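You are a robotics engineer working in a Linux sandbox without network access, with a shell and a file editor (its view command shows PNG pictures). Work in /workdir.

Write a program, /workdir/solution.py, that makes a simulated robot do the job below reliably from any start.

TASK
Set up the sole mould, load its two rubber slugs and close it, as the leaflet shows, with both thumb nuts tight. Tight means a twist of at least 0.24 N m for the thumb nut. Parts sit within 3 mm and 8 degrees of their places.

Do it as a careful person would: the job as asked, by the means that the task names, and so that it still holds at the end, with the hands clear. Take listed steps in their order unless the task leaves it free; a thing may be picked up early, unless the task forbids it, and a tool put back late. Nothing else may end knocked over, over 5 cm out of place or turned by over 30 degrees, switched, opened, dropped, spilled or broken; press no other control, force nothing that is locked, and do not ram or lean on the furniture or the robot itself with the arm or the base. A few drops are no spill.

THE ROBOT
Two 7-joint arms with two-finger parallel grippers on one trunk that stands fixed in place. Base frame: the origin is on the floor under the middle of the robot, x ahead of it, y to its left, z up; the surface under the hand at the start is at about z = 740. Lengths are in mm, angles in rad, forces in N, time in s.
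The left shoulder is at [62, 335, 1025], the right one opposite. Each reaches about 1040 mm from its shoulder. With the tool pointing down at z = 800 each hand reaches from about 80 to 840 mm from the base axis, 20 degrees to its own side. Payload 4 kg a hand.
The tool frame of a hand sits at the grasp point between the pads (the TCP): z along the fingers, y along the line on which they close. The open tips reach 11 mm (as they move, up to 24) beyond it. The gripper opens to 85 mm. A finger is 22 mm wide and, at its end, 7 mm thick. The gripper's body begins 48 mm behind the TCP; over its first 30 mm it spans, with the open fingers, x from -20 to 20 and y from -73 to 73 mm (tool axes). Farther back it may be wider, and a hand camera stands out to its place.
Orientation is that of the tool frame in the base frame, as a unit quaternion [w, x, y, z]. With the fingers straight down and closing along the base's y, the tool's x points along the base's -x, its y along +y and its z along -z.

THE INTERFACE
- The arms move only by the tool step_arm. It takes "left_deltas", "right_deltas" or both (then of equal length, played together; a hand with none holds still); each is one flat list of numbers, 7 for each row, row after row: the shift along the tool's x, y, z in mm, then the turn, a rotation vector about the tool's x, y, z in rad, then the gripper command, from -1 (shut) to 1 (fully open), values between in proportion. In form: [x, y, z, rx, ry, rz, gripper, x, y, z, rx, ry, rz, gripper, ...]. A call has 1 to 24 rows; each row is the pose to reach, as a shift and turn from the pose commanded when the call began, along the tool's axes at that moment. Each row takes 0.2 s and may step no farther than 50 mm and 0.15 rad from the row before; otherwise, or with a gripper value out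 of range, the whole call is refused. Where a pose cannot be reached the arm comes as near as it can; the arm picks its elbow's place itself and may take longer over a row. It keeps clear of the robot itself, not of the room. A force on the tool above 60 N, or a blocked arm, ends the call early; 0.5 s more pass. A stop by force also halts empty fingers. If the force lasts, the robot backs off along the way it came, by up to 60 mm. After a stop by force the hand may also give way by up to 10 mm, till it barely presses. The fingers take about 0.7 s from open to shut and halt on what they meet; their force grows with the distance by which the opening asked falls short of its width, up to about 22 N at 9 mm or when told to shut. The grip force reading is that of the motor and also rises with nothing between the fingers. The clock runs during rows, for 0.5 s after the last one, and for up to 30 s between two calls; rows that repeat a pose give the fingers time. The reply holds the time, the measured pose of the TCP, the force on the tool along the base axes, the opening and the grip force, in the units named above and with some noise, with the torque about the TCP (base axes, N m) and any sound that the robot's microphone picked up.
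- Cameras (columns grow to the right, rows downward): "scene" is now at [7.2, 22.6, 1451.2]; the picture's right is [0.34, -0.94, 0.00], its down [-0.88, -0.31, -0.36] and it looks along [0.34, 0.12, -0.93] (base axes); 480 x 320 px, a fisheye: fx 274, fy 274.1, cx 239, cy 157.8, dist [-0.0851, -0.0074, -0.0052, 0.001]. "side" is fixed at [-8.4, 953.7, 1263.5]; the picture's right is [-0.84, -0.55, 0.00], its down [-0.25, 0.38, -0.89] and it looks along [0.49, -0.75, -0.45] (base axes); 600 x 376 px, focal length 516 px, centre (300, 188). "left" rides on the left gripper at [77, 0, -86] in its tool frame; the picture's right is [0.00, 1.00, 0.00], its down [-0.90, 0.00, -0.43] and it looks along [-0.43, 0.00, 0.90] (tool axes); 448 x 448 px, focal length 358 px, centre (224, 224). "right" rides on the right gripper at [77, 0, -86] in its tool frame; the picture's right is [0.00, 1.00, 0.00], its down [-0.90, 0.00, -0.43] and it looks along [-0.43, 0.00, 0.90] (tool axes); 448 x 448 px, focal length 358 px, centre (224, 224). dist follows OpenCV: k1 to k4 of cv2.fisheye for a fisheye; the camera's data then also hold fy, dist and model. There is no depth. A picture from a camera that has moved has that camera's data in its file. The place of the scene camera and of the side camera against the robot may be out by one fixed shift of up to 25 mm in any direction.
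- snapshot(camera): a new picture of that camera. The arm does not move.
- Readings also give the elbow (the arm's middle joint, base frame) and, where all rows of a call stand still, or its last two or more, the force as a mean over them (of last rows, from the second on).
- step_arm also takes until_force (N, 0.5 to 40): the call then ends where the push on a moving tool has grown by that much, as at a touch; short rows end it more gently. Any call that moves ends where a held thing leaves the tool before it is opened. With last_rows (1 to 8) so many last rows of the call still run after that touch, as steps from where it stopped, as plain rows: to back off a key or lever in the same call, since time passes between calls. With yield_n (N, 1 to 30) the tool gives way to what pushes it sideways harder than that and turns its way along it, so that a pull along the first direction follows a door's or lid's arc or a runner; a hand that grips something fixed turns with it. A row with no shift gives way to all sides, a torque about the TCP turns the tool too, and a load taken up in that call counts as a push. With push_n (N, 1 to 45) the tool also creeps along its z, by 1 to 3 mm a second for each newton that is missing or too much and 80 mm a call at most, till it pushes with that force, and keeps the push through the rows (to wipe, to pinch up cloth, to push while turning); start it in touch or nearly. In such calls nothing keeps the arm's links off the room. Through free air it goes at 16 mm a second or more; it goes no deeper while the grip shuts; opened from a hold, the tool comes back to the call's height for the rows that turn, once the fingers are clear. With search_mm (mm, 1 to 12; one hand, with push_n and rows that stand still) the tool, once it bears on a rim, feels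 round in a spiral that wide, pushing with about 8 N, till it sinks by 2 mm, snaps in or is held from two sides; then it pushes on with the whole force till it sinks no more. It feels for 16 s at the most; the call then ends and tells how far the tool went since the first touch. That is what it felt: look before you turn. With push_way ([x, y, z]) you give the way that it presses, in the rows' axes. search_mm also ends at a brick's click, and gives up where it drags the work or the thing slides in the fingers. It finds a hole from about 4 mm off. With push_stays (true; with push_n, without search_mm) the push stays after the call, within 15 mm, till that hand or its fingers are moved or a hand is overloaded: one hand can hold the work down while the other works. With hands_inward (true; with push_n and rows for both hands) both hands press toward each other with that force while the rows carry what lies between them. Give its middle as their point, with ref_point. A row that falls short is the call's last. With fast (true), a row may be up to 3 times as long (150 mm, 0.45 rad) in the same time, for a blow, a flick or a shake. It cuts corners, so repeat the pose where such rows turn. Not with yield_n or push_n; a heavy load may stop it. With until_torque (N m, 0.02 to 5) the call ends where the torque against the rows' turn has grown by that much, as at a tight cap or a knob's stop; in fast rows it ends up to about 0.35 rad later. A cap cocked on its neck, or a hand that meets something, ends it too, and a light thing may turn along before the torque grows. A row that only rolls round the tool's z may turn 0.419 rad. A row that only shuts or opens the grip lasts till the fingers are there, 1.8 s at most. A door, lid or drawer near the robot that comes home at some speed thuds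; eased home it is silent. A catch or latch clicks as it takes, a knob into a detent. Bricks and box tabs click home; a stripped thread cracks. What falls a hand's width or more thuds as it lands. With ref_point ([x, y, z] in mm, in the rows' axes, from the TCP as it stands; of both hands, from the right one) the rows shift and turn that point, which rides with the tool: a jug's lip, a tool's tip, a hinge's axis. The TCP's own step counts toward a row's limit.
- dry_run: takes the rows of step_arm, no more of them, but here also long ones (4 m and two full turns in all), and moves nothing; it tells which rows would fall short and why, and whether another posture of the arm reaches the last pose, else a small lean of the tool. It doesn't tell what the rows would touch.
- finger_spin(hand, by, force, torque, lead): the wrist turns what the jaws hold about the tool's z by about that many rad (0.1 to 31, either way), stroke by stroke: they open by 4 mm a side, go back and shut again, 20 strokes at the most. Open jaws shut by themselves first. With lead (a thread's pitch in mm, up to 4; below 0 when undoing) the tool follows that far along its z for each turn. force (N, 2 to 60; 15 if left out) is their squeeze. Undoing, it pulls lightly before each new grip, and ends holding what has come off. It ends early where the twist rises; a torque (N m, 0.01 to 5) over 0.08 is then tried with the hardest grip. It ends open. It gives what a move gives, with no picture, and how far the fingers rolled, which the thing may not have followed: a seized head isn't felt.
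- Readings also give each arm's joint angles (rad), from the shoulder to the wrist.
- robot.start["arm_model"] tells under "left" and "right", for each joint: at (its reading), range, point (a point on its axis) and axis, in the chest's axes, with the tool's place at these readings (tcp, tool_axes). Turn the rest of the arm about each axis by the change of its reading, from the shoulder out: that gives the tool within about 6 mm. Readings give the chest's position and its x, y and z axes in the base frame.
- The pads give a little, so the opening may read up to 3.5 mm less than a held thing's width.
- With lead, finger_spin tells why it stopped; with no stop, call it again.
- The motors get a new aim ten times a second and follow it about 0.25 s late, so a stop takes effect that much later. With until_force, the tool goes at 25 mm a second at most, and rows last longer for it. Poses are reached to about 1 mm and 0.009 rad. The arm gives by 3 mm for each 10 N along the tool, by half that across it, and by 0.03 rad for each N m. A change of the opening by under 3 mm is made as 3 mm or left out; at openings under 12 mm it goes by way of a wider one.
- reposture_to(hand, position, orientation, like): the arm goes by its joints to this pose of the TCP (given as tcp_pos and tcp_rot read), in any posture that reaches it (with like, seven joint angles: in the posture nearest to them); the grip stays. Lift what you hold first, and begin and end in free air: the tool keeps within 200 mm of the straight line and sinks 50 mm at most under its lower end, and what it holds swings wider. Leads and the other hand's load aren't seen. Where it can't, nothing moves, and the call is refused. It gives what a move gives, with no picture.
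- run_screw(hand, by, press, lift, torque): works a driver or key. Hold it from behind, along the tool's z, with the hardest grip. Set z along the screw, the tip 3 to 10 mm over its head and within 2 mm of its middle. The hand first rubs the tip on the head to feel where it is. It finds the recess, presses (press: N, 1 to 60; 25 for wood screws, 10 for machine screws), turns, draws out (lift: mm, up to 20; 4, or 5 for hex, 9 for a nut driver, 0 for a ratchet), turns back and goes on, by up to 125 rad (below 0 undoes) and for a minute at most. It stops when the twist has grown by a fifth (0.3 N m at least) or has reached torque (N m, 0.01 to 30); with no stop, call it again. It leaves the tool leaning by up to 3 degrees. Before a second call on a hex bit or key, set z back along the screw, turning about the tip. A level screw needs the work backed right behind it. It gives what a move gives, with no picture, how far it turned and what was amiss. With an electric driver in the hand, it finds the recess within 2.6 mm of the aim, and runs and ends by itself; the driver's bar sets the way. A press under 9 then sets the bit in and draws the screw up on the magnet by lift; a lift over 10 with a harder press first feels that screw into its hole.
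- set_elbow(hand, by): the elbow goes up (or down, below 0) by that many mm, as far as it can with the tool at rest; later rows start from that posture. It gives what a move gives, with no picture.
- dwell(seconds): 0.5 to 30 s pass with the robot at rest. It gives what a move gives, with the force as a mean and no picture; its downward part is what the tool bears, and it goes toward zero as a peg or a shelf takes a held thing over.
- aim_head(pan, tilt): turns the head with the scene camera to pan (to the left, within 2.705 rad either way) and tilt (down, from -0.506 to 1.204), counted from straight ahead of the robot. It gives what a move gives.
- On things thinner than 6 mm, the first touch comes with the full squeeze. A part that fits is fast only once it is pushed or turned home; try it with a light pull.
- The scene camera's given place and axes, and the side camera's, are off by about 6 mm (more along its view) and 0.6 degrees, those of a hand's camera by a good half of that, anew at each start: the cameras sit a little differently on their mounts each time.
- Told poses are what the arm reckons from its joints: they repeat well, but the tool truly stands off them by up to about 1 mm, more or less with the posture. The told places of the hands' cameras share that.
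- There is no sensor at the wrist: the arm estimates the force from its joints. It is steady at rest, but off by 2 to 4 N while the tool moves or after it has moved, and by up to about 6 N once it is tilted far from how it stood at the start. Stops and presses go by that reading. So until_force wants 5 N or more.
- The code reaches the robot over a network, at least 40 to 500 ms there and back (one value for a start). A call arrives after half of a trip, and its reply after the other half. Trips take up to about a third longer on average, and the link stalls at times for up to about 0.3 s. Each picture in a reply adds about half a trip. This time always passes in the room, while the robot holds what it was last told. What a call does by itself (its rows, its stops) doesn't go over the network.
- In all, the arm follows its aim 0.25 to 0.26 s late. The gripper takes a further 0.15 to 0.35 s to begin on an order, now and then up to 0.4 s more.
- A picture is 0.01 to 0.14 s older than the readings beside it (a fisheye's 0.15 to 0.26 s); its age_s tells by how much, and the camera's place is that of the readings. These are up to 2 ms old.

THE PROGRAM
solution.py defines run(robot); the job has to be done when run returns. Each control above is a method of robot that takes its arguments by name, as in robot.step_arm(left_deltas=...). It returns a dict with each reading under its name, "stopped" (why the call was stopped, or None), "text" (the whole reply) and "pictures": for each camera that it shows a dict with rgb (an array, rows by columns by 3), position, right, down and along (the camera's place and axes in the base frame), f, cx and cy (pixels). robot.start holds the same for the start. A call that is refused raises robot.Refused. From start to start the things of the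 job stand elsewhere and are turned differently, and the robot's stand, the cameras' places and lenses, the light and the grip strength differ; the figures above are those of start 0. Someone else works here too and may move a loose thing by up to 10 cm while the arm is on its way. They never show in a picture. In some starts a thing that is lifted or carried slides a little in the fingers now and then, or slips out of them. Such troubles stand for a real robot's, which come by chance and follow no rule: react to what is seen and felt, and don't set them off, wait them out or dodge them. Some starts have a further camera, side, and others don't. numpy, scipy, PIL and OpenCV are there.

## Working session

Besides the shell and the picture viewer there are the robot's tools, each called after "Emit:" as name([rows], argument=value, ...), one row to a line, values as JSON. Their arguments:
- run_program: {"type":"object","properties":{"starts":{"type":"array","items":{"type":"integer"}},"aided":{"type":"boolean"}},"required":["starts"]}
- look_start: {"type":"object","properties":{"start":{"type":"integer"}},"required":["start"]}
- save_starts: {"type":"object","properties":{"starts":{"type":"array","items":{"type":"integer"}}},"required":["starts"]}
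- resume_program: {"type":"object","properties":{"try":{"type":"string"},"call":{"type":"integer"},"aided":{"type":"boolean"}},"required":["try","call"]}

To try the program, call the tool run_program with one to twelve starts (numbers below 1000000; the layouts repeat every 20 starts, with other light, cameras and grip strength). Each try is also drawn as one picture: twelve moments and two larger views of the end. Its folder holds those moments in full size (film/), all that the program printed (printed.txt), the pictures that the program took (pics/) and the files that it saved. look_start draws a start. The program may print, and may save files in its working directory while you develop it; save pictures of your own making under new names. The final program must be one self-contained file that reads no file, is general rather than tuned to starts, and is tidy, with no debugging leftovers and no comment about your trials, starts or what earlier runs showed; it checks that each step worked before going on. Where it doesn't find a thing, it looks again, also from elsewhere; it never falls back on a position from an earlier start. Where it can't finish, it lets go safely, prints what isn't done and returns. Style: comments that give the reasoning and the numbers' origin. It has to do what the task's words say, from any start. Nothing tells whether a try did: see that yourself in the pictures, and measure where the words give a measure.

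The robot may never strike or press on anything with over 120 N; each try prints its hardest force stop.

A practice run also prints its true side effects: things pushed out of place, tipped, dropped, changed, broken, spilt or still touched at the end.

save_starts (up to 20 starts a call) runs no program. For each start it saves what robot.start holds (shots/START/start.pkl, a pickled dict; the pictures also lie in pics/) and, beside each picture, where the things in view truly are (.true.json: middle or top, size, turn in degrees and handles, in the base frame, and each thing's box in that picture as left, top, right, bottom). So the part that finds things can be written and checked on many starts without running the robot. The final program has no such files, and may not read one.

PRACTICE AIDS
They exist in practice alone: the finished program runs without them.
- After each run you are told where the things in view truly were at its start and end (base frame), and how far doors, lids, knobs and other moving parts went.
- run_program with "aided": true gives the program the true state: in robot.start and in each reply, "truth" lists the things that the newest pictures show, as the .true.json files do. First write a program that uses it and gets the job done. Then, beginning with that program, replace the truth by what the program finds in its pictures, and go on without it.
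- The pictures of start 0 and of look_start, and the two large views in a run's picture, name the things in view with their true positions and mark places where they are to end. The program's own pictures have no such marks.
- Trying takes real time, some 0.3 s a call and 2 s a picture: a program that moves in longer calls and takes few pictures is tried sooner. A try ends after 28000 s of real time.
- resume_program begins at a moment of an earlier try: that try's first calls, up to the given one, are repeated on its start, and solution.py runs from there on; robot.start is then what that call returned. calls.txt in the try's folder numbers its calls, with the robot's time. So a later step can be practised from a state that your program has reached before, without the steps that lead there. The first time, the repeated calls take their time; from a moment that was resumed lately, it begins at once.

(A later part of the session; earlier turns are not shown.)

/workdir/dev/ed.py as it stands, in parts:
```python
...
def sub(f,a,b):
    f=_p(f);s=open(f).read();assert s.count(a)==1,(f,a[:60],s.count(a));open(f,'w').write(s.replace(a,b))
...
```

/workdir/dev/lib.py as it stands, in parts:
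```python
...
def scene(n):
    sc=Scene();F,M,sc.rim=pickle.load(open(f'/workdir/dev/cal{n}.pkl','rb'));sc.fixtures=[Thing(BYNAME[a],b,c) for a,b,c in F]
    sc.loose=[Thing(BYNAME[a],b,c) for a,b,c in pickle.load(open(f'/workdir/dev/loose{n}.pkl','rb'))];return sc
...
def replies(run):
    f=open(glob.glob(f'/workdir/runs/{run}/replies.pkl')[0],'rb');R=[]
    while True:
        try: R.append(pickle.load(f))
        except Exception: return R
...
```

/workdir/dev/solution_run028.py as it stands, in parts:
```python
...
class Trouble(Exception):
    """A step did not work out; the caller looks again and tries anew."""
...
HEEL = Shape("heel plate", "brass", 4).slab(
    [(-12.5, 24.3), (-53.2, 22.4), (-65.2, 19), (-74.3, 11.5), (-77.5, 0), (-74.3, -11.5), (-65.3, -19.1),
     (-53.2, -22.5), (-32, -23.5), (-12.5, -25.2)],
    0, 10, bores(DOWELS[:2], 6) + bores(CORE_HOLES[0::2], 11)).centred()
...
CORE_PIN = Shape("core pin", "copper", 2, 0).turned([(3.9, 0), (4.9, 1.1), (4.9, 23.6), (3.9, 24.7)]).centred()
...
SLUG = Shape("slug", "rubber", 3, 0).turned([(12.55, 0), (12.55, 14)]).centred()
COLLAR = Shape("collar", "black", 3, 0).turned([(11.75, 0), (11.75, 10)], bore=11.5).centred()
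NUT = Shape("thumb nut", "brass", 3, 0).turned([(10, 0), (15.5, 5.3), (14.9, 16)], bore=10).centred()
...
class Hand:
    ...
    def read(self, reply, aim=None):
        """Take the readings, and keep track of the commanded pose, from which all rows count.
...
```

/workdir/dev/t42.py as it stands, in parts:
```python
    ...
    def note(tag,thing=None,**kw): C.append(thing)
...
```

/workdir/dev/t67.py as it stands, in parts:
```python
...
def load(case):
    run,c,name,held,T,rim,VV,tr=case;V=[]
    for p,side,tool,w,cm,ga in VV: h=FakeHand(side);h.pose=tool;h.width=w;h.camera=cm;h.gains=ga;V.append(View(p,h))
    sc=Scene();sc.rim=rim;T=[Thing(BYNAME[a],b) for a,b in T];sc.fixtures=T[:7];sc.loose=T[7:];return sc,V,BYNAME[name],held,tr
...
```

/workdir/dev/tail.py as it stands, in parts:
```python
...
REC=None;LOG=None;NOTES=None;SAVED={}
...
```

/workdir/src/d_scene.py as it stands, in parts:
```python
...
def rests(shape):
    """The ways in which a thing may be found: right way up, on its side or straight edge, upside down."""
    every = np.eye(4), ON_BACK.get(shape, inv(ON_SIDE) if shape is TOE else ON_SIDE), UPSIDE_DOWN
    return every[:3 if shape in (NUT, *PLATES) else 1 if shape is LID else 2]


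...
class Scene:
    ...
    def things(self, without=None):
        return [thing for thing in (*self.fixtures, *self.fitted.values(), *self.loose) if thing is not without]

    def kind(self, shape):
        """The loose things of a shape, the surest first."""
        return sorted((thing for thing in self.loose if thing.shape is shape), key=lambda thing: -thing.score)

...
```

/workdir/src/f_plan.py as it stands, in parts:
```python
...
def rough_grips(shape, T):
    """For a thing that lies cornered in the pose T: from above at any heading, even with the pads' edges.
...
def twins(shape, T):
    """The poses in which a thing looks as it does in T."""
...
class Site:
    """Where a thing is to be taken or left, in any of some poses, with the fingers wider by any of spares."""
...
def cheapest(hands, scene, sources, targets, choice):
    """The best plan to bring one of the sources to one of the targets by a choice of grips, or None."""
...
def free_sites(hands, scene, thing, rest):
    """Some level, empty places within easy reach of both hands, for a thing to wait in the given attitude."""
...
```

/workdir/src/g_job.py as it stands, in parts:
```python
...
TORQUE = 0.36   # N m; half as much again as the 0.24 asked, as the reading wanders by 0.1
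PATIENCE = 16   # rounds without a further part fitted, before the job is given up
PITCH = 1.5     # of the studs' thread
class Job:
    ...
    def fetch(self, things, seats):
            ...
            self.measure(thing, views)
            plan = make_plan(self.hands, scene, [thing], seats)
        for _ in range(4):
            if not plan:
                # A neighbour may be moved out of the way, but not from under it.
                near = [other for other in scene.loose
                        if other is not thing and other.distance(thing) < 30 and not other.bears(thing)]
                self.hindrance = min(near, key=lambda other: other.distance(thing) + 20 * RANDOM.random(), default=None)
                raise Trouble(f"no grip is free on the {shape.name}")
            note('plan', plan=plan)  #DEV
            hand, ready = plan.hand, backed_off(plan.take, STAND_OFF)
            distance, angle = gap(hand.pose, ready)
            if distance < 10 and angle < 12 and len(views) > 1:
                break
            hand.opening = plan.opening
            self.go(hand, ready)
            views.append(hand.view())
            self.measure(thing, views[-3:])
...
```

```bash
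cd /workdir && sed -n 330,410p src/g_job.py | cut -c1-150; echo ......; sed -n 453,540p src/g_job.py | cut -c1-150
```

```text
        goal, known = scene.mould() @ seat.pose, stiffness((3, 3, 1, 2, 2, 3))
        seeds = scatter(goal, 12, (1, 1, 0.3, 0, 0, 0.5))
        T, *ratings = refine(shape, views, best_of(shape, views, seeds, known), known, goal)
        if score(*ratings) < 0.45:
            note('unseen', Thing(shape, T, score(*ratings)), views=views, ratings=ratings)  #DEV
            return False
        for view in views:
            view.draw(shape.solids, T)
        off = inv(self.sight_mould(views) @ seat.pose) @ T
        note('seated', Thing(shape, T, score(*ratings)), views=views, off=off[:3, 3], turn=rotvec(off[:3, :3]), ratings=ratings)  #DEV
        play = 3.5 if seat.entry else 2.5 if seat in scene.fitted else 1.6
        return norm(off[:2, 3]) < play and abs(off[2, 3]) < 3 and lean(off) < 5

    def book(self, thing, seat, fitted):
        scene = self.scene
        scene.fitted.pop(seat, None)
        scene.loose = [other for other in scene.loose if other is not thing]
        if fitted:
            scene.fitted[seat] = Thing(thing.shape, scene.mould() @ seat.pose)
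        else:
            scene.loose.append(thing)
        return fitted

    def confirm(self, thing, seat, views):
        """Book a thing as fitted or as loose; it gets a second, closer look before it counts as loose."""
        return self.book(thing, seat, self.sits(thing, seat, views) or self.sits(thing, seat, self.look_closely(thing)))

    def audit(self):
        """Check the base, all fitted parts that can still be seen, and the seats that are next."""
        scene, base = self.scene, self.scene.fixture(BASE)
        views = self.look_twice(scene.mould()[:3, 3] + 15 * UP, 270)
        scene.draw(views, [*scene.fitted.values(), *scene.loose, scene.fixture(LEAFLET)])
        # The lid may hide the stripe, so the outline alone has to show that the base has stayed.
        # If it is found neither there nor elsewhere, something has fallen over it.
        T, outline, _ = refine(BASE, views, base.pose, FLAT, scale=2.5)
        T = T if outline > 0.6 else (find_base(views) or base).pose
        note('base', Thing(BASE, T, outline), views=views, moved=gap(T, base.pose))  #DEV
        if np.dot(gap(T, base.pose), (1, 2)) > 3:
            scene.move_mould(T)
            self.sightings = {}
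        for seat in self.empty_seats():
            goal = Thing(seat.shape, scene.mould() @ seat.pose)
            thing = next((other for other in scene.loose if other.shape is seat.shape
                          and norm(other.place[:2] - goal.place[:2]) < 8), goal)
            if self.sits(thing, seat, views) and self.sits(thing, seat, self.look_closely(goal)):
                self.book(thing, seat, True)
        self.gather()  # first, for what has fallen may be hiding what is fitted
        for seat, thing in list(scene.fitted.items()):
            scene.draw(views, scene.things(thing))
            if max(shown(view, thing) for view in views) > 0.7 and not self.confirm(thing, seat, views):
                print(f"a {thing.shape.name} has left its place")
        self.audit_due = False

    def advance(self, seats):
        """Bring one part into one of the seats, or at least a stage nearer."""
        scene, shape = self.scene, seats[0].shape
        self.gather()
        # If a core pin or a slug has been knocked out of place, the halves leave no room to put it back.
        for seat, thing in list(scene.fitted.items()):
            if shape in (CORE_PIN, SLUG) and thing.shape in ON_BACK:
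                self.book(thing, seat, False)
        # Whatever keeps the fingers from a part, or lies astray on the mould, has to go first.
        astray = [thing for thing in scene.loose if self.over_mould(thing.place)]
        things = [thing for thing in scene.loose if thing is self.hindrance]
        things += sorted(astray, key=lambda thing: (any(map(thing.bears, astray)), -thing.shape.radius))
        things, self.hindrance = things[:1] or scene.kind(shape)[:len(seats)], None
        plan = self.fetch(things, seats if things[0].shape is shape else [])
        thing = self.deliver(plan)
        if plan.seat and not self.confirm(thing, plan.seat, [plan.hand.view()]):
            raise Trouble(f"the {shape.name} does not sit right")
        self.audit_due |= bool(plan.seat) and shape is RED  # the last sight of the inside

    def over_mould(self, point, margin=0):
        return (abs(apply(inv(self.scene.mould()), point)[:2]) < BASE.size[:2] / 2 + margin).all()

    def set_down(self, hand):
        """Put a load that cannot be fitted on a free spot, as it is held."""
        load, scene = hand.load, self.scene
        thing = Thing(load.shape, hand.pose @ load.pose)
        # Reckoned 6 mm up, as the fingertips may stand out under a load that has slid.
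        grip, relief = Grip(shift(z=6 * np.sign(thing.pose[2, 2])) @ inv(load.pose), hand.width), Relief(scene.things())
......
        hand.grip(max(hand.width, plan.opening))
        hand.move(raised(hand.aim, STAND_OFF))
        # In a weak grip the pads slip a little short of the torque, which still leaves a fifth to spare.
        slip = re.search(r"at about ([\d.]+) N m", stopped)
        twist = TORQUE if "torque asked" in stopped else float(slip[1]) if slip else 0
        return 0 if twist < 0.8 * TORQUE or nut.place[2] > seated + 3 else 2 if rolled < 0.5 else 1

    def sight_nut(self, hand, nut):
        """Update how far down its stud a nut is, and return its place as this hand sees it."""
        view = hand.view()
        self.scene.draw([view], self.scene.things(nut))
        known = stiffness((1.5, 1.5, 3, 0.3, 0.3, 1))
        T, *ratings = refine(NUT, [view], best_of(NUT, [view], scatter(nut.pose, 20, (1, 1, 2, 0, 0, 0)), known), known)
        note('nut', Thing(NUT, T, score(*ratings)), views=[view], off=T[:3, 3] - nut.place, z=T[2, 3] - 8 - self.scene.mould()[2, 3], lid=[(t['centre'
        if score(*ratings) < 0.45:
            raise Trouble("the thumb nut is not on its stud")
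        nut.pose = raised(nut.pose, T[2, 3] - nut.place[2])
        return T[:3, 3]

    def tighten(self):
        """Turn the nuts by turns, so that the lid stays level."""
        self.turns.append(self.screw(STEPS[-1][len(self.turns) % 2]))

    def empty_seats(self):
        """Those of the first step that is not complete."""
        steps = ([seat for seat in step if seat not in self.scene.fitted] for step in STEPS)
        return next(filter(None, steps), [])

    def left_to_do(self):
        if self.empty_seats():
            return f"the {self.empty_seats()[0].shape.name} and the parts after it are not fitted"
        # Tightening one nut may slacken the other, so each has to be found tight more than once.
        tight = all(sum(turns) >= 3 and turns[-1] for turns in (self.turns[::2], self.turns[1::2]))
        return None if tight else "the thumb nuts are not tight"

    def work(self):
        """Go on step by step; after any trouble, clear the hands and look again."""
        best, idle, upset = 0, 0, False
        while self.left_to_do() and idle < PATIENCE:
            try:
                if upset:
                    self.recover()
                upset = False
                if not self.surveyed:
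                    self.survey()
                elif self.audit_due:
                    self.audit()
                elif self.empty_seats():
                    self.advance(self.empty_seats())
                else:
                    self.tighten()
            except (Trouble, self.robot.Refused) as trouble:
                print(f"{trouble}; trying again")
                note('TROUBLE', text=str(trouble))  #DEV
                upset = True
            # The nuts have 9 mm to go each, which with the checks makes eight spells of turning.
            progress = len(self.scene.fitted) + min(len(self.turns), 8)
            best, idle = max(best, progress), 0 if progress > best else idle + 1

    def finish(self):
        """Put down whatever is still held, and take both hands away."""
        for _ in range(3):
            try:
                self.recover()
                for hand in self.hands:
                    hand.retire(Relief(self.scene.things()))
                return
            except (Trouble, self.robot.Refused) as trouble:
                print(f"{trouble}; trying again")


def run(robot):
    job = Job(robot)
    try:
        job.work()
    except Impossible as reason:
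        print(f"Giving up: {reason}.")
    job.finish()
    undone = job.left_to_do()
    print(f"Not done: {undone}." if undone else "The mould is loaded and closed, and both thumb nuts are tight.")
```

```bash
cd /workdir && python3 - <<'E'
exec(open('dev/ed.py').read())
sub('src/g_job.py','''                raise Trouble(f"no grip is free on the {shape.name}")
            note('plan\'''','''                thing.cornered = True
                raise Trouble(f"no grip is free on the {shape.name}")
            note('plan\'''')
E
grep -n "cornered" src/*.py | cut -c1-140; cat dev/ed.py; sed -n 60,170p src/g_job.py | cut -c1-150
```

```text
src/d_scene.py:19:        self.cornered = False  # none of the proper grips has been found free
src/f_plan.py:115:    """For a thing that lies cornered in the pose T: from above at any heading, even with the pads' edges.
src/f_plan.py:288:        if not plan and source.what.cornered:
src/g_job.py:202:                thing.cornered = True
import os
def _p(f): return next(p for p in('/workdir/'+f,'/workdir/src/'+f) if os.path.exists(p))
def sub(f,a,b):
    f=_p(f);s=open(f).read();assert s.count(a)==1,(f,a[:60],s.count(a));open(f,'w').write(s.replace(a,b))
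def between(f,a,b,new):
    """replace from the start of a up to the start of b"""
    f=_p(f);s=open(f).read();assert s.count(a)==1,(f,a,s.count(a));i=s.index(a);j=s.index(b,i+1) if b else len(s);open(f,'w').write(s[:i]+new+s[j:])
            hand.read(self.robot.set_elbow(hand=hand.side, by=200))
            hand.retire(Relief([]))
        # From 330 mm up a picture spans 400 mm; the last row leans outwards to see beyond the arm's reach.
        rows = [(300, 1070, 12), (480, 1070, 12), (600, 1090, -10)]
        for hand, columns in zip(self.hands, ((200, 410, 620), (-40, -290))):
            for i, y in enumerate(columns):
                for x, z, tilt in rows[::-1] if i % 2 else rows:
                    x = min(x, 560) if y > 500 else x
                    yaw = min(0, heading((x + 77, y) - hand.shoulder[:2]) - 40)
                    self.go(hand, pose((x, y + aside, z)) @ turn(z=yaw) @ turn(y=tilt) @ DOWN @ shift(-77, 0, 86))
                    views.append(hand.view())
            own = [view for view in views if view.hand is hand]
            hand.gains = colour_gains([view.image for view in own])
            sight_pads(hand, own)
        scene.find_fixtures(self.hands, views)
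        base, *racks = [thing.place for thing in scene.fixtures[:3]]
        for hand, point in zip(self.hands[::-1], (np.mean(racks, axis=0), base - 18 * UP)):
            outward = heading(point - hand.shoulder)
            views += [self.look([hand], point, 250, [outward + side]) for side in (135, 45, -45, -135)]
        scene.sharpen(self.hands, views)
        scene.loose = scene.racked_pins()
        scene.discover(views, [shape for shape in PARTS if shape is not GUIDE_PIN])
        self.surveyed = True
        note('survey', scene=scene, hands=self.hands)  #DEV

    def hunt(self, shape):
        """If a part of this shape is lacking, look for it, outwards from where it was missed."""
        scene = self.scene
        known = scene.kind(shape)
        if len(known) >= sum(seat.shape is shape and seat not in scene.fitted for step in STEPS for seat in step):
            return
        last = self.lost_at.get(shape, scene.mould())
        centre = last[:2, 3] + 40 * self.vain_hunts * RANDOM.uniform(-1, 1, 2)
        spots = centre + 170 * np.array(list(itertools.product(range(-5, 6), range(-8, 9))))
        spots = spots[scene.on_table(spots, -40)]
        for spot in sorted(spots, key=lambda spot: norm(spot - centre)):
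            if Relief([scene.fixture(LEAFLET)]).under(spot) > TABLE + 60:
                continue
            with contextlib.suppress(Trouble):
                views = self.look_twice(np.r_[spot, TABLE + 15], 215 + shape.radius)
                held = last if norm(spot - centre) < 250 else None
                scene.discover(views, [shape], around(spot, 140 + shape.radius), held)
            fresh = [thing for thing in scene.kind(shape) if thing not in known]
            scene.loose = [thing for thing in scene.loose if thing not in fresh]
            for thing in fresh[:2]:
                with contextlib.suppress(Trouble):
                    views = self.look_closely(thing)
                    scene.loose.append(thing)
                    self.measure(thing, views)
                    return
        self.vain_hunts, self.audit_due, scene.missed = self.vain_hunts + 1, True, []
        raise (Trouble if self.vain_hunts < 3 else Impossible)(f"a {shape.name} is nowhere to be seen")

    def gather(self):
        """Find all that was lost, before it gets in the way, and the parts that are next."""
        for shape in [*self.lost_at, *[seat.shape for seat in self.empty_seats()[:1]]]:
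            self.hunt(shape)

    def measure(self, thing, views):
        """Find a loose thing's exact pose in close pictures. Someone may have moved it meanwhile."""
        scene, shape = self.scene, thing.shape
        others = scene.things(thing)
        scene.draw(views, others)
        found = settle(shape, views, thing.pose, others)
        if shape in PLATES and wrong_face(found, views):
            flipped = settle(shape, views, found.pose @ UPSIDE_DOWN, others)
            found = flipped if flipped.score > found.score - 0.25 else found
        T, sure = found.pose, found.score
        if not (shape is GUIDE_PIN and on_side(T)):
            # The last picture is taken from nearest the grasp, so it shares the arm's error there.
            # A metal top may mirror the dark hand from there, so only the outline counts.
            T, outline, _ = refine(shape, views[-1:], T, stiffness((2, 2, 0.15, 0.3, 0.3, 1)))
            sure = min(sure, outline)
        note('measure', Thing(shape, T, sure), views=views, joint=found.score, moved=T[:3, 3] - thing.place)  #DEV
        if sure < 0.45:
            self.miss(thing)
            raise Trouble(f"the {shape.name} is not where it was")
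        thing.pose, thing.score = T, found.score

    def miss(self, thing):
        self.scene.loose.remove(thing)
        self.scene.missed.append(thing)
        self.lost_at[thing.shape] = thing.pose

    def sight_mould(self, views):
        """The mould's axes as these pictures of one hand have them.

        The errors of arm and camera, about 1 mm, are the same for all in a
        picture and so drop out between a part and its seat. Where a load hides
        the base, the same hand's last sighting stands.
        """
        hand, base = views[-1].hand, self.scene.fixture(BASE).pose
        last, known = self.sightings.get(hand, base), stiffness((1.2, 1.2, 0.3, 0.1, 0.1, 0.25))
        T = refine(BASE, views, last, known, raised(last, base[2, 3] - last[2, 3]))[0]
        seen, distance = views[-1].match(unhidden(BASE, T, views[-1]), T[None])[:2]
        found = (seen * agreement(distance, 1.8)).sum()
        note('mould', Thing(BASE, T, found / max(seen.sum(), 1)), views=views, n=seen.sum(), off=offsets(T[None], base[None])[0][[0, 1, 2, 5]])  #DEV
        if found > 10 and found > 0.5 * seen.sum():
            last = self.sightings[hand] = pose(T[:3, 3], levelled(T)[:3, :3])
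        elif seen.sum() > 60 and found < 0.3 * seen.sum():
            self.audit_due = True
            raise Trouble("the mould is not where it was")
        return last @ pose(-BASE.origin)

    def sight_load(self, hand, view, level=None):
        """Update where the load sits in the fingers; level is the height of its middle, if that is known."""
        shape, axes = hand.load.shape, view.tool[:3, :3]
        expected = view.tool @ hand.load.pose
        if level is not None:
            expected = raised(expected, level - expected[2, 3])
        fits = []
```

```bash
cd /workdir && sed -n 60,300p src/f_plan.py | cut -c1-150
```

```text
    return Grip(tips @ shift(z=-tip(width)), width, cost)


def top_grips(shape):
    return [make_grip(shape, x, y, z + PAD * np.sin(np.radians(abs(pitch))), yaw + back, pitch, width,
                      cost + abs(pitch) / 15)
            for x, y, z, yaw, width, cost in HOLDS[shape] for pitch in (0, -14, 14, -26, 26)
            for back in ((0, 180) if shape.repeats else (0,))]


def side_grips(shape):
    """For a round thing on its side. To stand it up, the hand leans one way in taking it and
    the other way in setting it down; the pads' corners have to clear the table both times."""
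    width, length, found = HOLDS[shape][0][4], shape.size[2], []
    sunk = 16 * (shape is GUIDE_PIN)  # what goes into the base
    for pitch, side in itertools.product((35, 45, 55, 90, 125, 135), (-1, 1)):
        sin, cos = np.sin(np.radians(pitch)), abs(np.cos(np.radians(pitch)))
        beyond = min(width / 2 - 1.2 - PAD * cos, 4 * sin)
        z = length / 2 + np.sign(90 - pitch) * max(sunk + 1.5 + PAD * sin - length / 2, -6 * cos)
        for slide in (0, -10, 10, -18, 18) if sunk else (0, -5, 5) if pitch == 90 else (0,):
            found.append(make_grip(shape, -side * beyond, 0, z + slide, 0, side * pitch, width, 3 + abs(slide) / 10))
    # Where it has rolled against something or into a channel, only its ends are free. The pads
    # may then be off its middle and askew, as long as they still get on to both end faces.
    deepest = min(width / 2 - 1.2, 6)
    for beyond, aside, skew in itertools.product((deepest, 2, 0.5, -0.6), (0, -4, 4, -7, 7, -9.5, 9.5),
                                                 (0, -10, 10, -18, 18) if sunk else (0,)):
        if abs(aside) + 0.4 * abs(skew) < 11.5:
            ends = make_grip(shape, -beyond, 0, length / 2, 0, 90, length, 0).tool
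            cost = 4 + aside ** 2 / 30 + skew ** 2 / 150 + (deepest - beyond) ** 2 / 5
            found += [Grip(ends @ turn(z=way + skew) @ shift(x=aside), length, cost)
                      for way in ((-90, 90) if shape is NUT else (90,))]
    return found


def edge_grips(shape):
    """In the same way a plate is turned over, by two quarter turns with a rest on its edge between them."""
    _, y, _, _, width, _ = next(hold for hold in HOLDS[shape] if hold[3] == 0)
    found = []
    for pitch, side, back in itertools.product((35, 45, 55, 90), (-1, 1), (0, 180)):
        sin, cos = np.sin(np.radians(pitch)), np.cos(np.radians(pitch))
        x = PLATES[shape][0] - side * min(PAD * cos, shape.size[0] / 2 - 1.7 - PAD * cos)
        found.append(make_grip(shape, x, y, 1.3 + PAD * sin, back, -side * pitch if back else side * pitch, width, 4))
    from_below = [Grip(np.diag([1, 1, -1, 1]) @ grip.tool @ np.diag([1, -1, 1, 1]), grip.width, grip.cost)
                  for grip in found + top_grips(shape)]
    return found + from_below


def back_grips(shape):
    """A half on its back is taken by its two faces. It is set down leaning by 42 degrees, where the
    lower finger just clears the table, and tips over by itself: it would balance at 53."""
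    return [Grip(inv(ON_BACK[shape]) @ shift(x, 0, 15 - shape.size[1] / 2) @ turn(z=back) @ DOWN @ shift(z=-tip(26)),
                 26, 3 + abs(x) / 15) for x in (0, -20, 20) for back in (0, 180)]


def rough_grips(shape, T):
    """For a thing that lies cornered in the pose T: from above at any heading, even with the pads' edges.

    The squeeze may turn it rather than hold it, but that leaves it square to fingers that can get at it.
    """
    upright = pose(R=T[:3, :3])
    points, found = apply(upright, np.vstack([shape.edges[:, :3], shape.skin[:, :3]])), []
    for yaw, pitch, aside, share in itertools.product(range(0, 360, 15), (0, -18, 18, -34, 34), (0, -5, 5, -8.5, 8.5),
                                                      (0.15, 0.32, 0.47)):
        z = points[:, 2].min() + share * np.ptp(points[:, 2]) + PAD * np.sin(np.radians(abs(pitch)))
        tips = turn(z=yaw) @ shift(aside, 0, z) @ turn(y=pitch) @ DOWN
        x, y, depth = apply(inv(tips), points).T
        between = y[(abs(x) < PAD) & (depth < 0)]
        if len(between) > 0.15 * len(points) and 8 < np.ptp(between) < 76:
            width = np.ptp(between)
            found.append(Grip(inv(upright) @ tips @ shift(0, between.min() + width / 2, -tip(width)), width,
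                              abs(aside) / 4 + abs(pitch) / 15 + 4 * share))
    return found


def twins(shape, T):
    """The poses in which a thing looks as it does in T."""
    if shape.repeats:
        return np.array([T @ turn(z=angle) for angle in range(0, 360, shape.repeats)])
    if 2 < lean(T) < 178:
        T = T @ turn(z=heading(T[2]))  # begin where the fingers close along a level line
    ends = (np.eye(4), UPSIDE_DOWN) if shape is not NUT else (np.eye(4),)
    return np.array([T @ end @ turn(z=angle) for end in ends for angle in range(0, 360, 15)])


def backed_off(tools, distance):
    """Tool poses moved as steeply upwards as the pads can slide along what is between them."""
    closing = tools[..., :3, 1]
    out = tools.copy()
    out[..., :3, 3] += distance * unit(UP - closing * closing[..., 2:])
    return out


class Site:
    """Where a thing is to be taken or left, in any of some poses, with the fingers wider by any of spares."""

    def __init__(self, what, poses, others, spares, cost=0.0, balked=()):
        self.what, self.poses, self.spares, self.balked = what, poses, spares, balked
        self.costs = np.full(len(poses), cost)
        self.relief = Relief(others, around(poses[0, :3, 3], 130), 1.5)

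    def room(self, tools, width):
        """By how much each tool pose may be out before a finger hits something, and the opening for it."""
        best, opening = np.full(len(tools), -1.0), np.zeros(len(tools))
        way = np.vstack([backed_off(tools, distance) for distance in (0, 15, 35)])
        for spare in self.spares:
            alive = finger_room(self.relief, tools, width, 0) > 0.3
            for margin in (0, 1.5, 3, 4.5, 7.5):
                alive &= (finger_room(self.relief, way, width + spare, margin) > 0.3).reshape(3, -1).all(0)
                better = alive & (min(margin, spare / 2) > best)
                best[better], opening[better] = min(margin, spare / 2), width + spare
        return best, opening

    def stances(self, hands, grip, relief):
        """For this grip in each of the poses: the opening, and the cost for each hand (infinite if it won't do)."""
        openings, costs = np.zeros(len(self.poses)), np.full((len(hands), len(self.poses)), np.inf)
        some = np.flatnonzero(self.poses[:, 2, :3] @ grip.tool[:3, 2] < -0.5)
        if len(some):
            tools = self.poses[some] @ grip.tool
            strains = np.array([np.maximum(hand.strain(tools), hand.strain(raised(tools, 70))) for hand in hands])
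            usable = (strains < 1).any(0) & (relief.headroom(tools, BODY, 6) > 5)
            some, tools, strains = some[usable], tools[usable], strains[:, usable]
        if len(some):
            margin, openings[some] = self.room(tools, grip.width)
            cost = self.costs[some] + 5 / (1 + np.maximum(margin, 0)) + 3 * abs(tools[:, 2, 1]) + 1.5 * strains ** 2
            for T in self.balked:
                cost += 3 * ((tools[:, :3, 2] @ T[:3, 2] > 0.96) & (abs(tools[:, :3, 1] @ T[:3, 1]) > 0.9))
            costs[:, some] = np.where((strains < 1) & (margin >= 0), cost, np.inf)
        return openings, costs


class Plan:
    def __init__(self, cost, hand, grip, thing, lying, opening, seat, goal):
        self.cost, self.hand, self.grip, self.thing, self.opening, self.seat = cost, hand, grip, thing, opening, seat
        self.lying, self.goal = lying, goal  # the thing's pose before and after
        self.take, self.leave = lying @ grip.tool, goal @ grip.tool


def cheapest(hands, scene, sources, targets, choice):
    """The best plan to bring one of the sources to one of the targets by a choice of grips, or None."""
    relief, plans = Relief(scene.things()), []
    for grip in sorted(choice, key=lambda grip: grip.cost):
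        if len(plans) > 8 and grip.cost + 1.5 > min(plan.cost for plan in plans):
            break
        takes = [(site, *site.stances(hands, grip, relief)) for site in sources]
        takes = [take for take in takes if np.isfinite(take[-1]).any()]
        leaves = [(site, *site.stances(hands, grip, relief)) for site in targets if takes]
        for (source, openings, first), (target, _, second) in itertools.product(takes, leaves):
            tools, ends = source.poses @ grip.tool, target.poses @ grip.tool
            for hand, taking, leaving in zip(hands, first, second):
                if np.isfinite(taking.min() + leaving.min()):
                    # Small turns and short ways are preferred, so a hand keeps to the plan that it has begun.
                    costs = (grip.cost + taking + norm(tools[:, :3, 3] - hand.pose[:3, 3]) / 1500
                             + np.minimum(angle_between(tools[:, :3, 0], hand.pose[:3, 0]), 30) / 100)
                    costs = costs[:, None] + leaving + angle_between(tools[:, None, :3, 0], ends[:, :3, 0]) / 300
                    a, b = np.unravel_index(costs.argmin(), costs.shape)
                    plans.append(Plan(costs[a, b], hand, grip, source.what, source.poses[a], openings[a],
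                                      target.what, target.poses[b]))
    for plan in sorted(plans, key=lambda plan: plan.cost)[:20]:
        load = Thing(plan.thing.shape, inv(plan.grip.tool))
        if plan.hand.route(plan.take, raised(plan.leave, 45), Relief(scene.things(plan.thing)), load, plan.grip.width):
            return plan
    return None


def free_sites(hands, scene, thing, rest):
    """Some level, empty places within easy reach of both hands, for a thing to wait in the given attitude."""
    others, shape = scene.things(thing), thing.shape
    relief, mould = Relief(others), scene.mould()
    lowest = cv2.erode(relief.height, relief.disc(6))
    spots = relief.grid[::6, ::6].reshape(-1, 2)
    spots = spots[scene.on_table(spots, shape.radius + 25)]
    for spot in scene.occupied:
        spots = spots[norm(spots - spot) > shape.radius + 70]
    reach = np.array([norm(spots - hand.shoulder[:2]) for hand in hands])
    awkward = (np.maximum(reach - 560, 0).sum(0) + 2 * np.maximum(370 - reach, 0).sum(0)) / 100
    sites = []
    for yaw in (0, 90, -90, 180) if shape.repeats else (0,):
        poses = np.tile(mould @ turn(z=yaw) @ rest, (len(spots), 1, 1))
        level = relief.under(spots)
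        poses[:, :3, 3] = np.c_[spots, level + shape.depth(rest)]
        points = shape.edges[::3, :3] @ poses[:, :3, :3].transpose(0, 2, 1) + poses[:, None, :3, 3]
        even = (level < TABLE + 10) & (lowest[relief.cells(points)].min(1) > level - 1)
        crowded = [relief.under(points, margin).max(1) > level + 1 for margin in (12, 24, 39, 60)]
        costs = np.where(even & ~crowded[0], awkward + np.dot((1.5, 0.7, 0.3), crowded[1:]), np.inf)
        costs += abs(yaw) / 90 + norm(spots - thing.place[:2]) / 600 + 0.2 * RANDOM.random(len(spots))
        for _ in range(4):
            i = costs.argmin()
            if np.isfinite(costs[i]):
                turns = [twins(shape, pose(poses[i, :3, 3], spin(angle * UP) @ poses[i, :3, :3]))
                         for angle in (range(0, 360, 45) if on_side(rest) else (0,))]
                sites.append(Site(None, np.vstack(turns), others, (8,), costs[i]))
                costs[norm(spots - spots[i]) < 90] = np.inf
    return sites


def shun_dead_ends(hands, scene, sites, targets, choice):
    """Make those poses of the sites dear from which no grip leads on to a target."""
    relief, onward = Relief(scene.things()), [np.zeros(len(site.poses), bool) for site in sites]
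    for grip in choice:
        able = np.any([np.isfinite(target.stances(hands, grip, relief)[1]).any(1) for target in targets], axis=0)
        for site, good in zip(sites if able.any() else (), onward):
            good |= np.isfinite(site.stances(hands, grip, relief)[1][able]).any(0)
    for site, good in zip(sites, onward):
        site.costs += 8 * ~good


def make_plan(hands, scene, things, seats):
    """Straight into a seat if one grip serves both ends; else to a place from which the next try is easier."""
    shape = things[0].shape
    exact, stages = top_grips(shape), rests(shape)  # a slanting grip is too rough for a seat
    every = exact + (edge_grips(shape) if shape in PLATES else back_grips(shape) if shape in ON_BACK
                     else [] if shape is LID else side_grips(shape))
    if shape is GUIDE_PIN:  # too slim to be stood on the table
        exact, stages = every, stages[1:]
    elif shape in ON_BACK:
        stages = stages[0], blend(*stages, 42 / 90)
    sources = [Site(thing, twins(shape, thing.pose), scene.things(thing), (16, 10, 6), balked=thing.balked)
               for thing in things]
    others = [thing for thing in scene.things() if thing not in things]
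    places = [Site(seat, twins(shape, scene.mould() @ seat.pose), others, (7,)) for seat in seats]
    plan = seats and cheapest(hands, scene, sources, places, exact)
    for source in sources:
        targets, choice = places, exact
        for rest in stages:
            if not plan and (rest is stages[0] or lean(rest) < lean(source.what.pose) + 40):
                sites = free_sites(hands, scene, source.what, rest)
                shun_dead_ends(hands, scene, sites, targets, choice)
                plan, targets, choice = cheapest(hands, scene, [source], sites, every), sites, every
        if not plan and source.what.cornered:
            plan = cheapest(hands, scene, [source], targets, rough_grips(shape, source.poses[0]))
    return plan
```

```bash
cd /workdir && cat dev/mk.sh; echo ---; cat dev/mode_o.py; echo ---; cat dev/mode_l.py; echo ---; cat dev/inject.py | head -90; echo ---; cat dev/tail.py | head -70; ls runs | tail -12
```

```text
cd /workdir
if [ $# -eq 0 ]; then cat src/*.py | grep -v '#DEV$' > solution.py; else cat src/*.py "$@" > solution.py; fi
python3 -c "import ast;ast.parse(open('/workdir/solution.py').read())"
---
STEPS[:]=STEPS[:5]
_Job.left_to_do=lambda s:s.empty_seats() and 'parts'
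_fetch=_Job.fetch;_free=free_sites;OC={'spot':None,'hid':[]}
def free_sites(hands,scene,thing,rest):
    if OC['spot'] is None: return _free(hands,scene,thing,rest)
    return [Site(None,np.array([pose(OC['spot']+UP*thing.shape.depth(rest))@turn(z=a)@rest for a in range(0,360,30)]),scene.things(thing),(8,))]
def fetch(s,things,seats):
    sh=things[0].shape;s.scene.loose+=OC['hid'];OC['hid']=[]
    if sh in(INSERT,CORE_PIN,SLUG) and sh not in OC:
        OC[sh]=1;c=[t for t in s.scene.loose if t.shape in(NUT,COLLAR,SLUG,HEEL) and t.shape is not sh and lean(t.pose)<3 and t.bottom<750]
        t=min(c,key=lambda t:norm(t.place-things[0].place));s.scene.loose.remove(t);OC['hid']=[t];OC['spot']=np.r_[t.place[:2]+3,t.bottom];note('INJECT',what=t.shape.name,at=t.place)
        try: return _fetch(s,things[:1],[])
        finally: OC['spot']=None
    return _fetch(s,things,seats)
_Job.fetch=fetch
---
ODDS={CORE_PIN:(.2,1),SLUG:(.3,1),SILVER:(.45,1),RED:(.45,1),LID:(.45,1),COLLAR:(.4,1),NUT:(.4,1)}
---
_play=Hand.play;INJ={'n':0,'seen':None,'rng':None}
def play(h,poses,**kw):
    if h.load and len(poses)>9 and not kw and INJ['seen'] is not h.load:
        if INJ['rng'] is None: INJ['rng']=np.random.default_rng(int(np.asarray(REC.start['pictures']['left']['rgb']).sum()))
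        r=INJ['rng'];INJ['seen']=h.load;s=h.load.shape;p,m=ODDS.get(s,(0,0))
        if INJ.get(s,0)<m and r.random()<p:
            INJ[s]=INJ.get(s,0)+1;k=int(r.integers(2,len(poses)-4));o=h.opening;load=h.load
            _play(h,poses[:k]);note('INJECT',what=load.shape.name,at=h.pose[:3,3],k=k,of=len(poses))
            h.load=None;h.opening=h.span+7;_play(h,poses[k:k+3]);h.opening=o;_play(h,[h.aim]);_play(h,[h.aim]);h.load=load
            if h.width<h.span-5: raise Dropped(f"the {load.shape.name} left the fingers")
            return False
    return _play(h,poses,**kw)
Hand.play=play
_hunt=_Job.hunt;T0=time.time()
def hunt(s,shape):
    if s.vain_hunts or time.time()-T0>2700: raise Impossible('dev limit')
    return _hunt(s,shape)
_Job.hunt=hunt
_look=_Job.look;LOOKS={'n':0,'g':0}
def look(s,*a):
    n=len(s.scene.fitted)+len(s.turns);LOOKS['n']=LOOKS['n']+1 if n==LOOKS['g'] else 0;LOOKS['g']=n
    if LOOKS['n']>55: LOOKS['n']=0;raise Impossible('dev limit on looks')
    return _look(s,*a)
_Job.look=look
---
import pickle,time,os,traceback
class Rec:
    def __init__(s,r):
        s.r=r;s.start=r.start;s.Refused=r.Refused;s.n=0;s.t=0;s.f=open('replies.pkl','wb');s.truth=None;s.save('start',{},r.start)
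    def save(s,name,kw,o):
        o=dict(o);o['pictures']={k:{**p,'rgb':cv2.imencode('.png',np.asarray(p['rgb']))[1]} for k,p in o.get('pictures',{}).items()}
        pickle.dump((name,kw,o),s.f);s.f.flush()
    def __getattr__(s,name):
        def call(**kw):
            o=getattr(s.r,name)(**kw);s.n+=1;s.t=o.get('time_s',s.t);s.save(name,kw,o)
            if name=='snapshot': s.truth=o.get('truth')
            x=[k for k in o if not k.startswith(('left_','right_','chest','head','text','truth','time_s','pictures','stopped','fingers r','stops so','strokes','taken','stopped')) and 'allow a turn' not in k and o[k]!='row 1']
            st=o['stopped']
            if x or (st and 'changed by as much' not in st and name!='finger_spin'): note('reply',stopped=st and st[:110],extra={k:o[k] for k in x})
            return o
        return call
REC=None;LOG=None;NOTES=None;SAVED={}
def fmt(v):
    if isinstance(v,(list,tuple,np.ndarray)) and not isinstance(v,str): return '['+' '.join(fmt(x) for x in v)+']'
    if isinstance(v,(float,np.floating)): return f'{v:.2f}'.rstrip('0').rstrip('.') if abs(v)<1 else f'{v:.1f}'
    return str(v)
def pack(t): return (t.shape.name,t.pose.copy(),t.score)
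def note(tag,thing=None,views=(),quiet=False,scene=None,hands=None,plan=None,**kw):
    if REC is None or quiet: return
    o=f'{REC.n} {REC.t:.0f}s {tag}'
    if thing:
        o+=f' {thing.shape.name} s{thing.score:.2f}'
        if tag in('measure','cand'):o+=f' {fmt(thing.place)} t{lean(thing.pose):.0f}'
        tr=[t for t in REC.truth or [] if norm(thing.place-t['centre'])<12 and thing.shape.name.split()[0] in t['name']] if tag!='cand' else []
        if tr: o+=f" tru{fmt(thing.place-tr[0]['centre'])}t{tr[0].get('tilt')}"
    if plan:
        pit=angle_between(-plan.grip.tool[:3,2],UP);o+=f" {plan.hand.side} {plan.thing.shape.name} c{plan.cost:.1f} p{pit:.0f} o{plan.opening-plan.grip.width:.0f} {'seat' if plan.seat else 'RELAY'}{fmt(plan.goal[:2,3].round())}"
    if scene: o+=' '+fmt(scene.mould()[:3,3])+' '+' '.join(f'{sum(t.shape is s for t in scene.loose)}' for s in PARTS)+' fix'+fmt([t.score for t in scene.fixtures])
    o+=''.join(f' {k}={fmt(v)}' for k,v in kw.items());LOG.write(o+'\n');LOG.flush()
    for v in views:
        if not hasattr(v,'id'):
            v.id=len(SAVED);SAVED[v.id]=1;pickle.dump(('view',v.id,v.hand.side,cv2.imencode('.png',v.image)[1],None,v.f,v.centre,v.tool,v.width,v.hand.camera,v.hand.gains),NOTES)
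    sc=JOB.scene
    pickle.dump(('note',o,thing and pack(thing),[v.id for v in views],[[pack(t) for t in l] for l in(sc.fixtures,sc.fitted.values(),sc.loose)],sc.rim,[(h.camera,h.gains) for h in JOB.hands],REC.truth),NOTES);NOTES.flush()
_run=run;_Job=Job
def Job(robot):
    global JOB
    JOB=_Job(robot);return JOB
def run(robot):
    global REC,LOG,NOTES
    REC=Rec(robot);LOG=open('log.txt','w');NOTES=open('notes.pkl','wb');t=time.time();c=time.process_time()
    try: _run(REC)
    except Exception: LOG.write(traceback.format_exc());print('CRASH')
    finally: note('END',real=time.time()-t,cpu=time.process_time()-c)
029_start263
029_start264
030_start1010
030_start1011
030_start1012
030_start1013
030_start1014
030_start1015
030_start1016
030_start1017
030_start1018
030_start1019
```

```bash
cd /workdir && grep -n "TROUBLE\|END" runs/030_start1014/log.txt | cut -c1-130 | head -30; wc -l runs/030_start1014/calls.txt; cat dev/replay.py | head -40
```

```text
256:489 1005s TROUBLE text=the thumb nut left the fingers
290:560 1167s TROUBLE text=the thumb nut left the fingers
294:575 1209s TROUBLE text=no grip is free on the thumb nut
302:585 1247s TROUBLE text=no grip is free on the thumb nut
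310:595 1285s TROUBLE text=no grip is free on the thumb nut
318:605 1323s TROUBLE text=no grip is free on the thumb nut
326:615 1361s TROUBLE text=no grip is free on the thumb nut
334:628 1403s TROUBLE text=no grip is free on the thumb nut
342:638 1442s TROUBLE text=no grip is free on the thumb nut
349:645 1472s END real=1471.7 cpu=187.6
645 runs/030_start1014/calls.txt
# replay.py RUN: runs ../solution.py against the recorded replies while the kinds of call agree
import sys,os,pickle,cv2,runpy,tempfile
R=[];f=open(f'/workdir/runs/{sys.argv[1]}/replies.pkl','rb')
while True:
    try: R.append(pickle.load(f))
    except Exception: break
for _,_,o in R:
    for p in o.get('pictures',{}).values(): p['rgb']=cv2.imdecode(p['rgb'],1)
class End(BaseException): pass
class Robot:
    start=R[0][2];i=0
    class Refused(Exception): pass
    def __getattr__(s,name):
        def call(**kw):
            s.i+=1
            if s.i>=len(R) or R[s.i][0]!=name: raise End(f'diverges at {s.i}/{len(R)} {name}')
            return R[s.i][2]
        return call
d=tempfile.mkdtemp();os.chdir(d)
try: runpy.run_path('/workdir/solution.py')['run'](Robot())
except End as e: print(e)
os.system(f'grep -v " cand " {d}/log.txt | tail -{sys.argv[2] if sys.argv[2:] else 4} | cut -c1-170')
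```

```bash
cd /workdir && grep -n "RANDOM =" src/*.py; sed -n 570,580p runs/030_start1014/calls.txt | cut -c1-120; sed -i 's/^PATIENCE = 16 /PATIENCE = 24 /' src/g_job.py; sh dev/mk.sh dev/tail.py; time python3 dev/replay.py 030_start1014 14
```

```text
src/c_vision.py:27:RANDOM = np.random.default_rng(0)
570 1193.1 s step_arm
571 1193.3 s snapshot
572 1204.0 s step_arm
573 1204.2 s snapshot
574 1209.1 s step_arm
575 1209.2 s snapshot
576 1219.0 s step_arm
577 1219.2 s snapshot
578 1225.0 s step_arm
579 1229.4 s step_arm
580 1229.6 s snapshot
555 1153s plan right thumb nut c6.0 p45 o16 RELAY[408.0 136.0]
558 1161s grasp thumb nut s1.00 short=0.66 width=30.7 want=31.3 force=[0.1 -0.3 1.2]
560 1167s reply stopped=stopped in row 15 (right hand): the held thing left the tool; the commanded pose is now the measured one extra={}
560 1167s TROUBLE text=the thumb nut left the fingers
571 1193s measure thumb nut s0.72 [497.8 -19.2 747.7] t176 joint=0.72 moved=[0.03 0.46 1.2]
575 1209s measure thumb nut s0.72 [497.6 -19.1 747.0] t176 joint=0.72 moved=[-0.2 0.03 -0.72]
575 1209s TROUBLE text=no grip is free on the thumb nut
580 1229s base base s0.84 moved=[1.5 0.03]
580 1229s unseen thumb nut s0.03 ratings=[0.12 0]
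580 1229s mould base s0.78 n=97 off=[-0.61 1.2 -0.12 0.1]
580 1229s seated lid s0.71 off=[0.11 -0.53 -0.46] turn=[-0.13 -0.24 0.21] ratings=[0.71 0.63]
580 1229s mould base s0.79 n=95 off=[-0.61 1.3 -0.13 0.06]
580 1229s seated thumb nut s0.75 off=[0.76 0.35 -0.17] turn=[0.56 -0.05 -0.07] ratings=[0.75 0.99]
581 1241s END real=99.6 cpu=99.9
the thumb nut left the fingers; trying again
the thumb nut left the fingers; trying again
no grip is free on the thumb nut; trying again
diverges at 582/646 step_arm
real	1m40.707s
user	1m40.523s
sys	0m0.640s
```

```bash
cd /workdir && cat > dev/mode_res.py <<'E'
# resume with the program's own state: replays the recorded replies up to the call, then goes live
RES=('030_start1014',575)
class Spliced:
    def __init__(s,r):
        s.r=r;s.Refused=r.Refused;s.R=[];f=open(f'/workdir/runs/{RES[0]}/replies.pkl','rb')
        for _ in range(RES[1]+1): s.R.append(pickle.load(f))
        for _,_,o in s.R:
            for p in o.get('pictures',{}).values(): p['rgb']=cv2.imdecode(p['rgb'],1)
        s.start=s.R[0][2];s.i=0
    def __getattr__(s,name):
        def call(**kw):
            s.i+=1
            if s.i<len(s.R):
                assert s.R[s.i][0]==name,(s.i,name)
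                return s.R[s.i][2]
            return getattr(s.r,name)(**kw)
        return call
_run2=run
def run(robot): _run2(Spliced(robot))
E
cat > dev/mode_r.py <<'E'
# forces one rough grip on each kind of small part
_fetch=_Job.fetch;_mp=make_plan;RG={'on':False,'todo':[NUT,COLLAR,SLUG,CORE_PIN,HEEL],'seed':None}
def make_plan(hands,scene,things,seats):
    if not RG['on']: return _mp(hands,scene,things,seats)
    t=things[0];src=Site(t,twins(t.shape,t.pose),scene.things(t),(16,10,6),balked=t.balked)
    g=rough_grips(t.shape,src.poses[0]);g=[x for x in g if x.cost>RG['least']]
    return cheapest(hands,scene,[src],free_sites(hands,scene,t,rests(t.shape)[0]),g)
def fetch(s,things,seats):
    if RG['seed'] is None: RG['seed']=np.random.default_rng(int(np.asarray(REC.start['pictures']['left']['rgb']).sum()))
    if RG['todo']:
        sh=RG['todo'].pop(0);c=s.scene.kind(sh)
        if c:
            RG['on']=True;RG['least']=RG['seed'].uniform(1.5,4.5);note('INJECT',what=sh.name,least=RG['least'])
            try: return _fetch(s,c[:1],[])
            finally: RG['on']=False
    return _fetch(s,things,seats)
_Job.fetch=fetch
E
sh dev/mk.sh dev/tail.py dev/mode_res.py
```

```text
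(no output)
```

Emit:
resume_program(try="030_start1014", call=575)

```text
start 1014: the program ran to its end; ended at 1924 s after 124 calls; force stops 0; side effects: none; picture: runs/031_start1014/film.png
truly, at the start (base frame, mm): guide pin middle [675.0, -74.0, 778.0], turned -90.0 degrees; guide pin middle [675.0, -138.0, 778.0], turned -90.0 degrees; guide pin middle [675.0, -202.0, 778.0], turned -90.0 degrees; guide pin middle [675.0, -266.0, 778.0], turned -90.0 degrees; core pin middle [707.0, 201.0, 752.0], turned 158.0 degrees; core pin middle [708.0, 59.0, 752.0], turned -67.0 degrees; core pin middle [613.0, -293.0, 761.0], turned 50.0 degrees; core pin middle [620.0, -266.0, 761.0], turned -90.0 degrees; heel tread plate middle [436.0, 34.0, 745.0], turned -97.0 degrees; size insert middle [539.0, -171.0, 754.0], turned -145.0 degrees; toe tread plate middle [548.0, -253.0, 754.0], turned -90.0 degrees; rubber slug middle [440.0, 228.0, 747.0], turned 162.0 degrees; rubber slug middle [713.0, 3.0, 747.0], turned -25.0 degrees; red cavity half middle [429.0, 447.0, 762.0], turned 94.0 degrees; silver cavity half middle [508.0, 410.0, 762.0], turned -88.0 degrees; mould lid middle [673.0, 490.0, 775.0], turned 57.0 degrees
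truly, at the end (base frame, mm): guide pin middle [550.0, 194.0, 777.0], turned -80.0 degrees; guide pin middle [630.0, 194.0, 777.0], turned -101.0 degrees; guide pin middle [630.0, 46.0, 777.0], turned -98.0 degrees; guide pin middle [550.0, 46.0, 777.0], turned -79.0 degrees; core pin middle [590.0, 142.0, 776.0], turned 148.0 degrees; core pin middle [590.0, 99.0, 776.0], turned -80.0 degrees; core pin middle [595.0, 55.0, 776.0], turned 53.0 degrees; heel tread plate middle [590.0, 165.0, 769.0], turned -91.0 degrees; size insert middle [590.0, 120.0, 769.0], turned -90.0 degrees; toe tread plate middle [590.0, 75.0, 769.0], turned -91.0 degrees; rubber slug middle [590.0, 164.0, 781.0], turned 156.0 degrees; rubber slug middle [591.0, 76.0, 781.0], turned -36.0 degrees; red cavity half middle [563.0, 120.0, 777.0], turned -90.0 degrees; silver cavity half middle [617.0, 120.0, 777.0], turned -90.0 degrees; mould lid middle [589.0, 121.0, 812.0], turned 90.0 degrees; clamp collar middle [589.0, 14.0, 803.0], turned -76.0 degrees
the thumb nut left the fingers; trying again
the thumb nut left the fingers; trying again
no grip is free on the thumb nut; trying again
The mould is loaded and closed, and both thumb nuts are tight.
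```

```bash
cd /workdir; awk '$1>=575' runs/031_start1014/log.txt | grep -v " cand \| mould \| near " | cut -c1-170 | head -70
```

```text
575 1209s measure thumb nut s0.72 [497.6 -19.1 747.0] t176 joint=0.72 moved=[-0.2 0.03 -0.72]
575 1209s TROUBLE text=no grip is free on the thumb nut
580 1254s base base s0.87 moved=[1.2 0.04]
580 1254s unseen thumb nut s0.03 ratings=[0.11 0]
580 1254s seated lid s0.74 off=[0.04 -0.59 -0.47] turn=[-0.2 -0.12 0.17] ratings=[0.74 0.65]
580 1254s seated thumb nut s0.83 off=[0.54 0.13 -0.37] turn=[0.23 0.02 -0.03] ratings=[0.83 0.99]
584 1290s plan right thumb nut c5.0 p165 o16 RELAY[444.0 -80.0]
586 1294s measure thumb nut s0.65 [497.7 -18.7 748.5] t177 joint=0.71 moved=[0.14 0.41 1.5]
586 1294s plan right thumb nut c7.5 p135 o6 RELAY[426.0 -62.0]
589 1303s measure thumb nut s0.62 [497.7 -18.6 748.6] t176 joint=0.69 moved=[-0.05 0.15 0.15]
589 1303s plan right thumb nut c6.9 p135 o10 RELAY[462.0 -62.0]
592 1312s grasp thumb nut s1.00 short=0.76 width=30.7 want=31.3 force=[-0.4 1.4 1.7]
597 1324s load thumb nut s0.69 rated=[0.65 0.69] off=[-0.16 -0.02 0.03 -0.01 -0.33 -0.12]
600 1330s down err=[-0.33 -0.41 0.6] force=[-0.9 0 2.2] width=30.7
606 1343s plan right thumb nut c6.1 p45 o16 RELAY[444.0 64.0]
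608 1349s measure thumb nut s0.70 [462.0 -62.3 764.5] t90 joint=0.7 moved=[0.42 0.18 -0.51]
608 1349s plan right thumb nut c5.9 p45 o16 RELAY[426.0 82.0]
611 1356s grasp thumb nut s1.00 short=0.25 width=30.7 want=31.3 force=[1.0 1.3 2.4]
616 1368s load thumb nut s0.93 rated=[0.84 0.93] off=[-0.5 0.01 -0.14 -0 0.26 0.01]
619 1374s down err=[-0.27 0.23 0.24] force=[-0.9 -1.3 2.5] width=30.7
629 1401s plan left thumb nut c2.3 p0 o16 seat[589.0 226.0]
631 1406s measure thumb nut s0.88 [425.4 83.1 748.0] t0 joint=0.88 moved=[-0.34 0.89 -0.32]
631 1406s plan left thumb nut c1.9 p0 o16 seat[589.0 226.0]
634 1413s grasp thumb nut s1.00 short=0.49 width=31.3 want=31.3 force=[0.5 0.7 0.3]
637 1418s load thumb nut s0.86 rated=[0.85 0.86] off=[-0.86 0.12 -0.21 0.04 0.05 0.02]
640 1425s down err=[-0.43 0.08 -0.33] force=[-1.4 1.7 2.2] width=31.3
643 1428s seated thumb nut s0.88 off=[-0.53 -0.13 0.27] turn=[-0.19 -0.22 0.06] ratings=[0.88 0.97]
645 1431s nut thumb nut s0.87 off=[-0.08 0.01 0.73] z=54.2 lid=[]
647 1499s spin rolled=15.0 strokes=6 stopped= sunk=2.4 xy=[-0.25 -0.01] force=[0.6 1.9 -0.9]
651 1504s nut thumb nut s0.84 off=[0.58 -0.78 1.2] z=54.7 lid=[]
653 1573s spin rolled=15.0 strokes=6 stopped= sunk=3.7 xy=[0.3 0.39] force=[1.1 2.4 -2.1]
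657 1580s nut thumb nut s0.85 off=[-0 -0.22 -0.48] z=50.2 lid=[]
659 1648s spin rolled=14.3 strokes=6 stopped= sunk=2.9 xy=[0.95 -0.61] force=[-0.4 2.0 -0.8]
663 1655s nut thumb nut s0.85 off=[0.12 -0.49 -0.52] z=50.6 lid=[]
665 1723s spin rolled=14.5 strokes=6 stopped= sunk=3.0 xy=[0.6 -0.11] force=[0.6 1.7 -1.0]
670 1731s nut thumb nut s0.89 off=[-0.24 -0.32 0.45] z=47.2 lid=[]
672 1794s spin rolled=9.2 strokes=6 stopped=o the torque asked for sunk=1.9 xy=[0.05 -0.21] force=[0.7 2.1 -0.4]
676 1800s nut thumb nut s0.88 off=[0.11 -0.68 0.37] z=47.5 lid=[]
678 1861s spin rolled=7.8 strokes=7 stopped=o the torque asked for sunk=2.1 xy=[0.6 -0.11] force=[-0.5 0.7 -1.4]
684 1869s nut thumb nut s0.86 off=[-0.58 -0.63 0.13] z=45.1 lid=[]
686 1886s spin rolled=0.04 strokes=2 stopped=o the torque asked for sunk=-0.2 xy=[-0.85 -1.4] force=[0.4 2.3 -0.1]
691 1893s nut thumb nut s0.87 off=[0.14 -0.41 -0] z=45.7 lid=[]
693 1910s spin rolled=0.02 strokes=2 stopped=o the torque asked for sunk=-0.2 xy=[0.1 -0.61] force=[-1.2 2.2 -2.4]
699 1923s END real=1053.7 cpu=109.6
```

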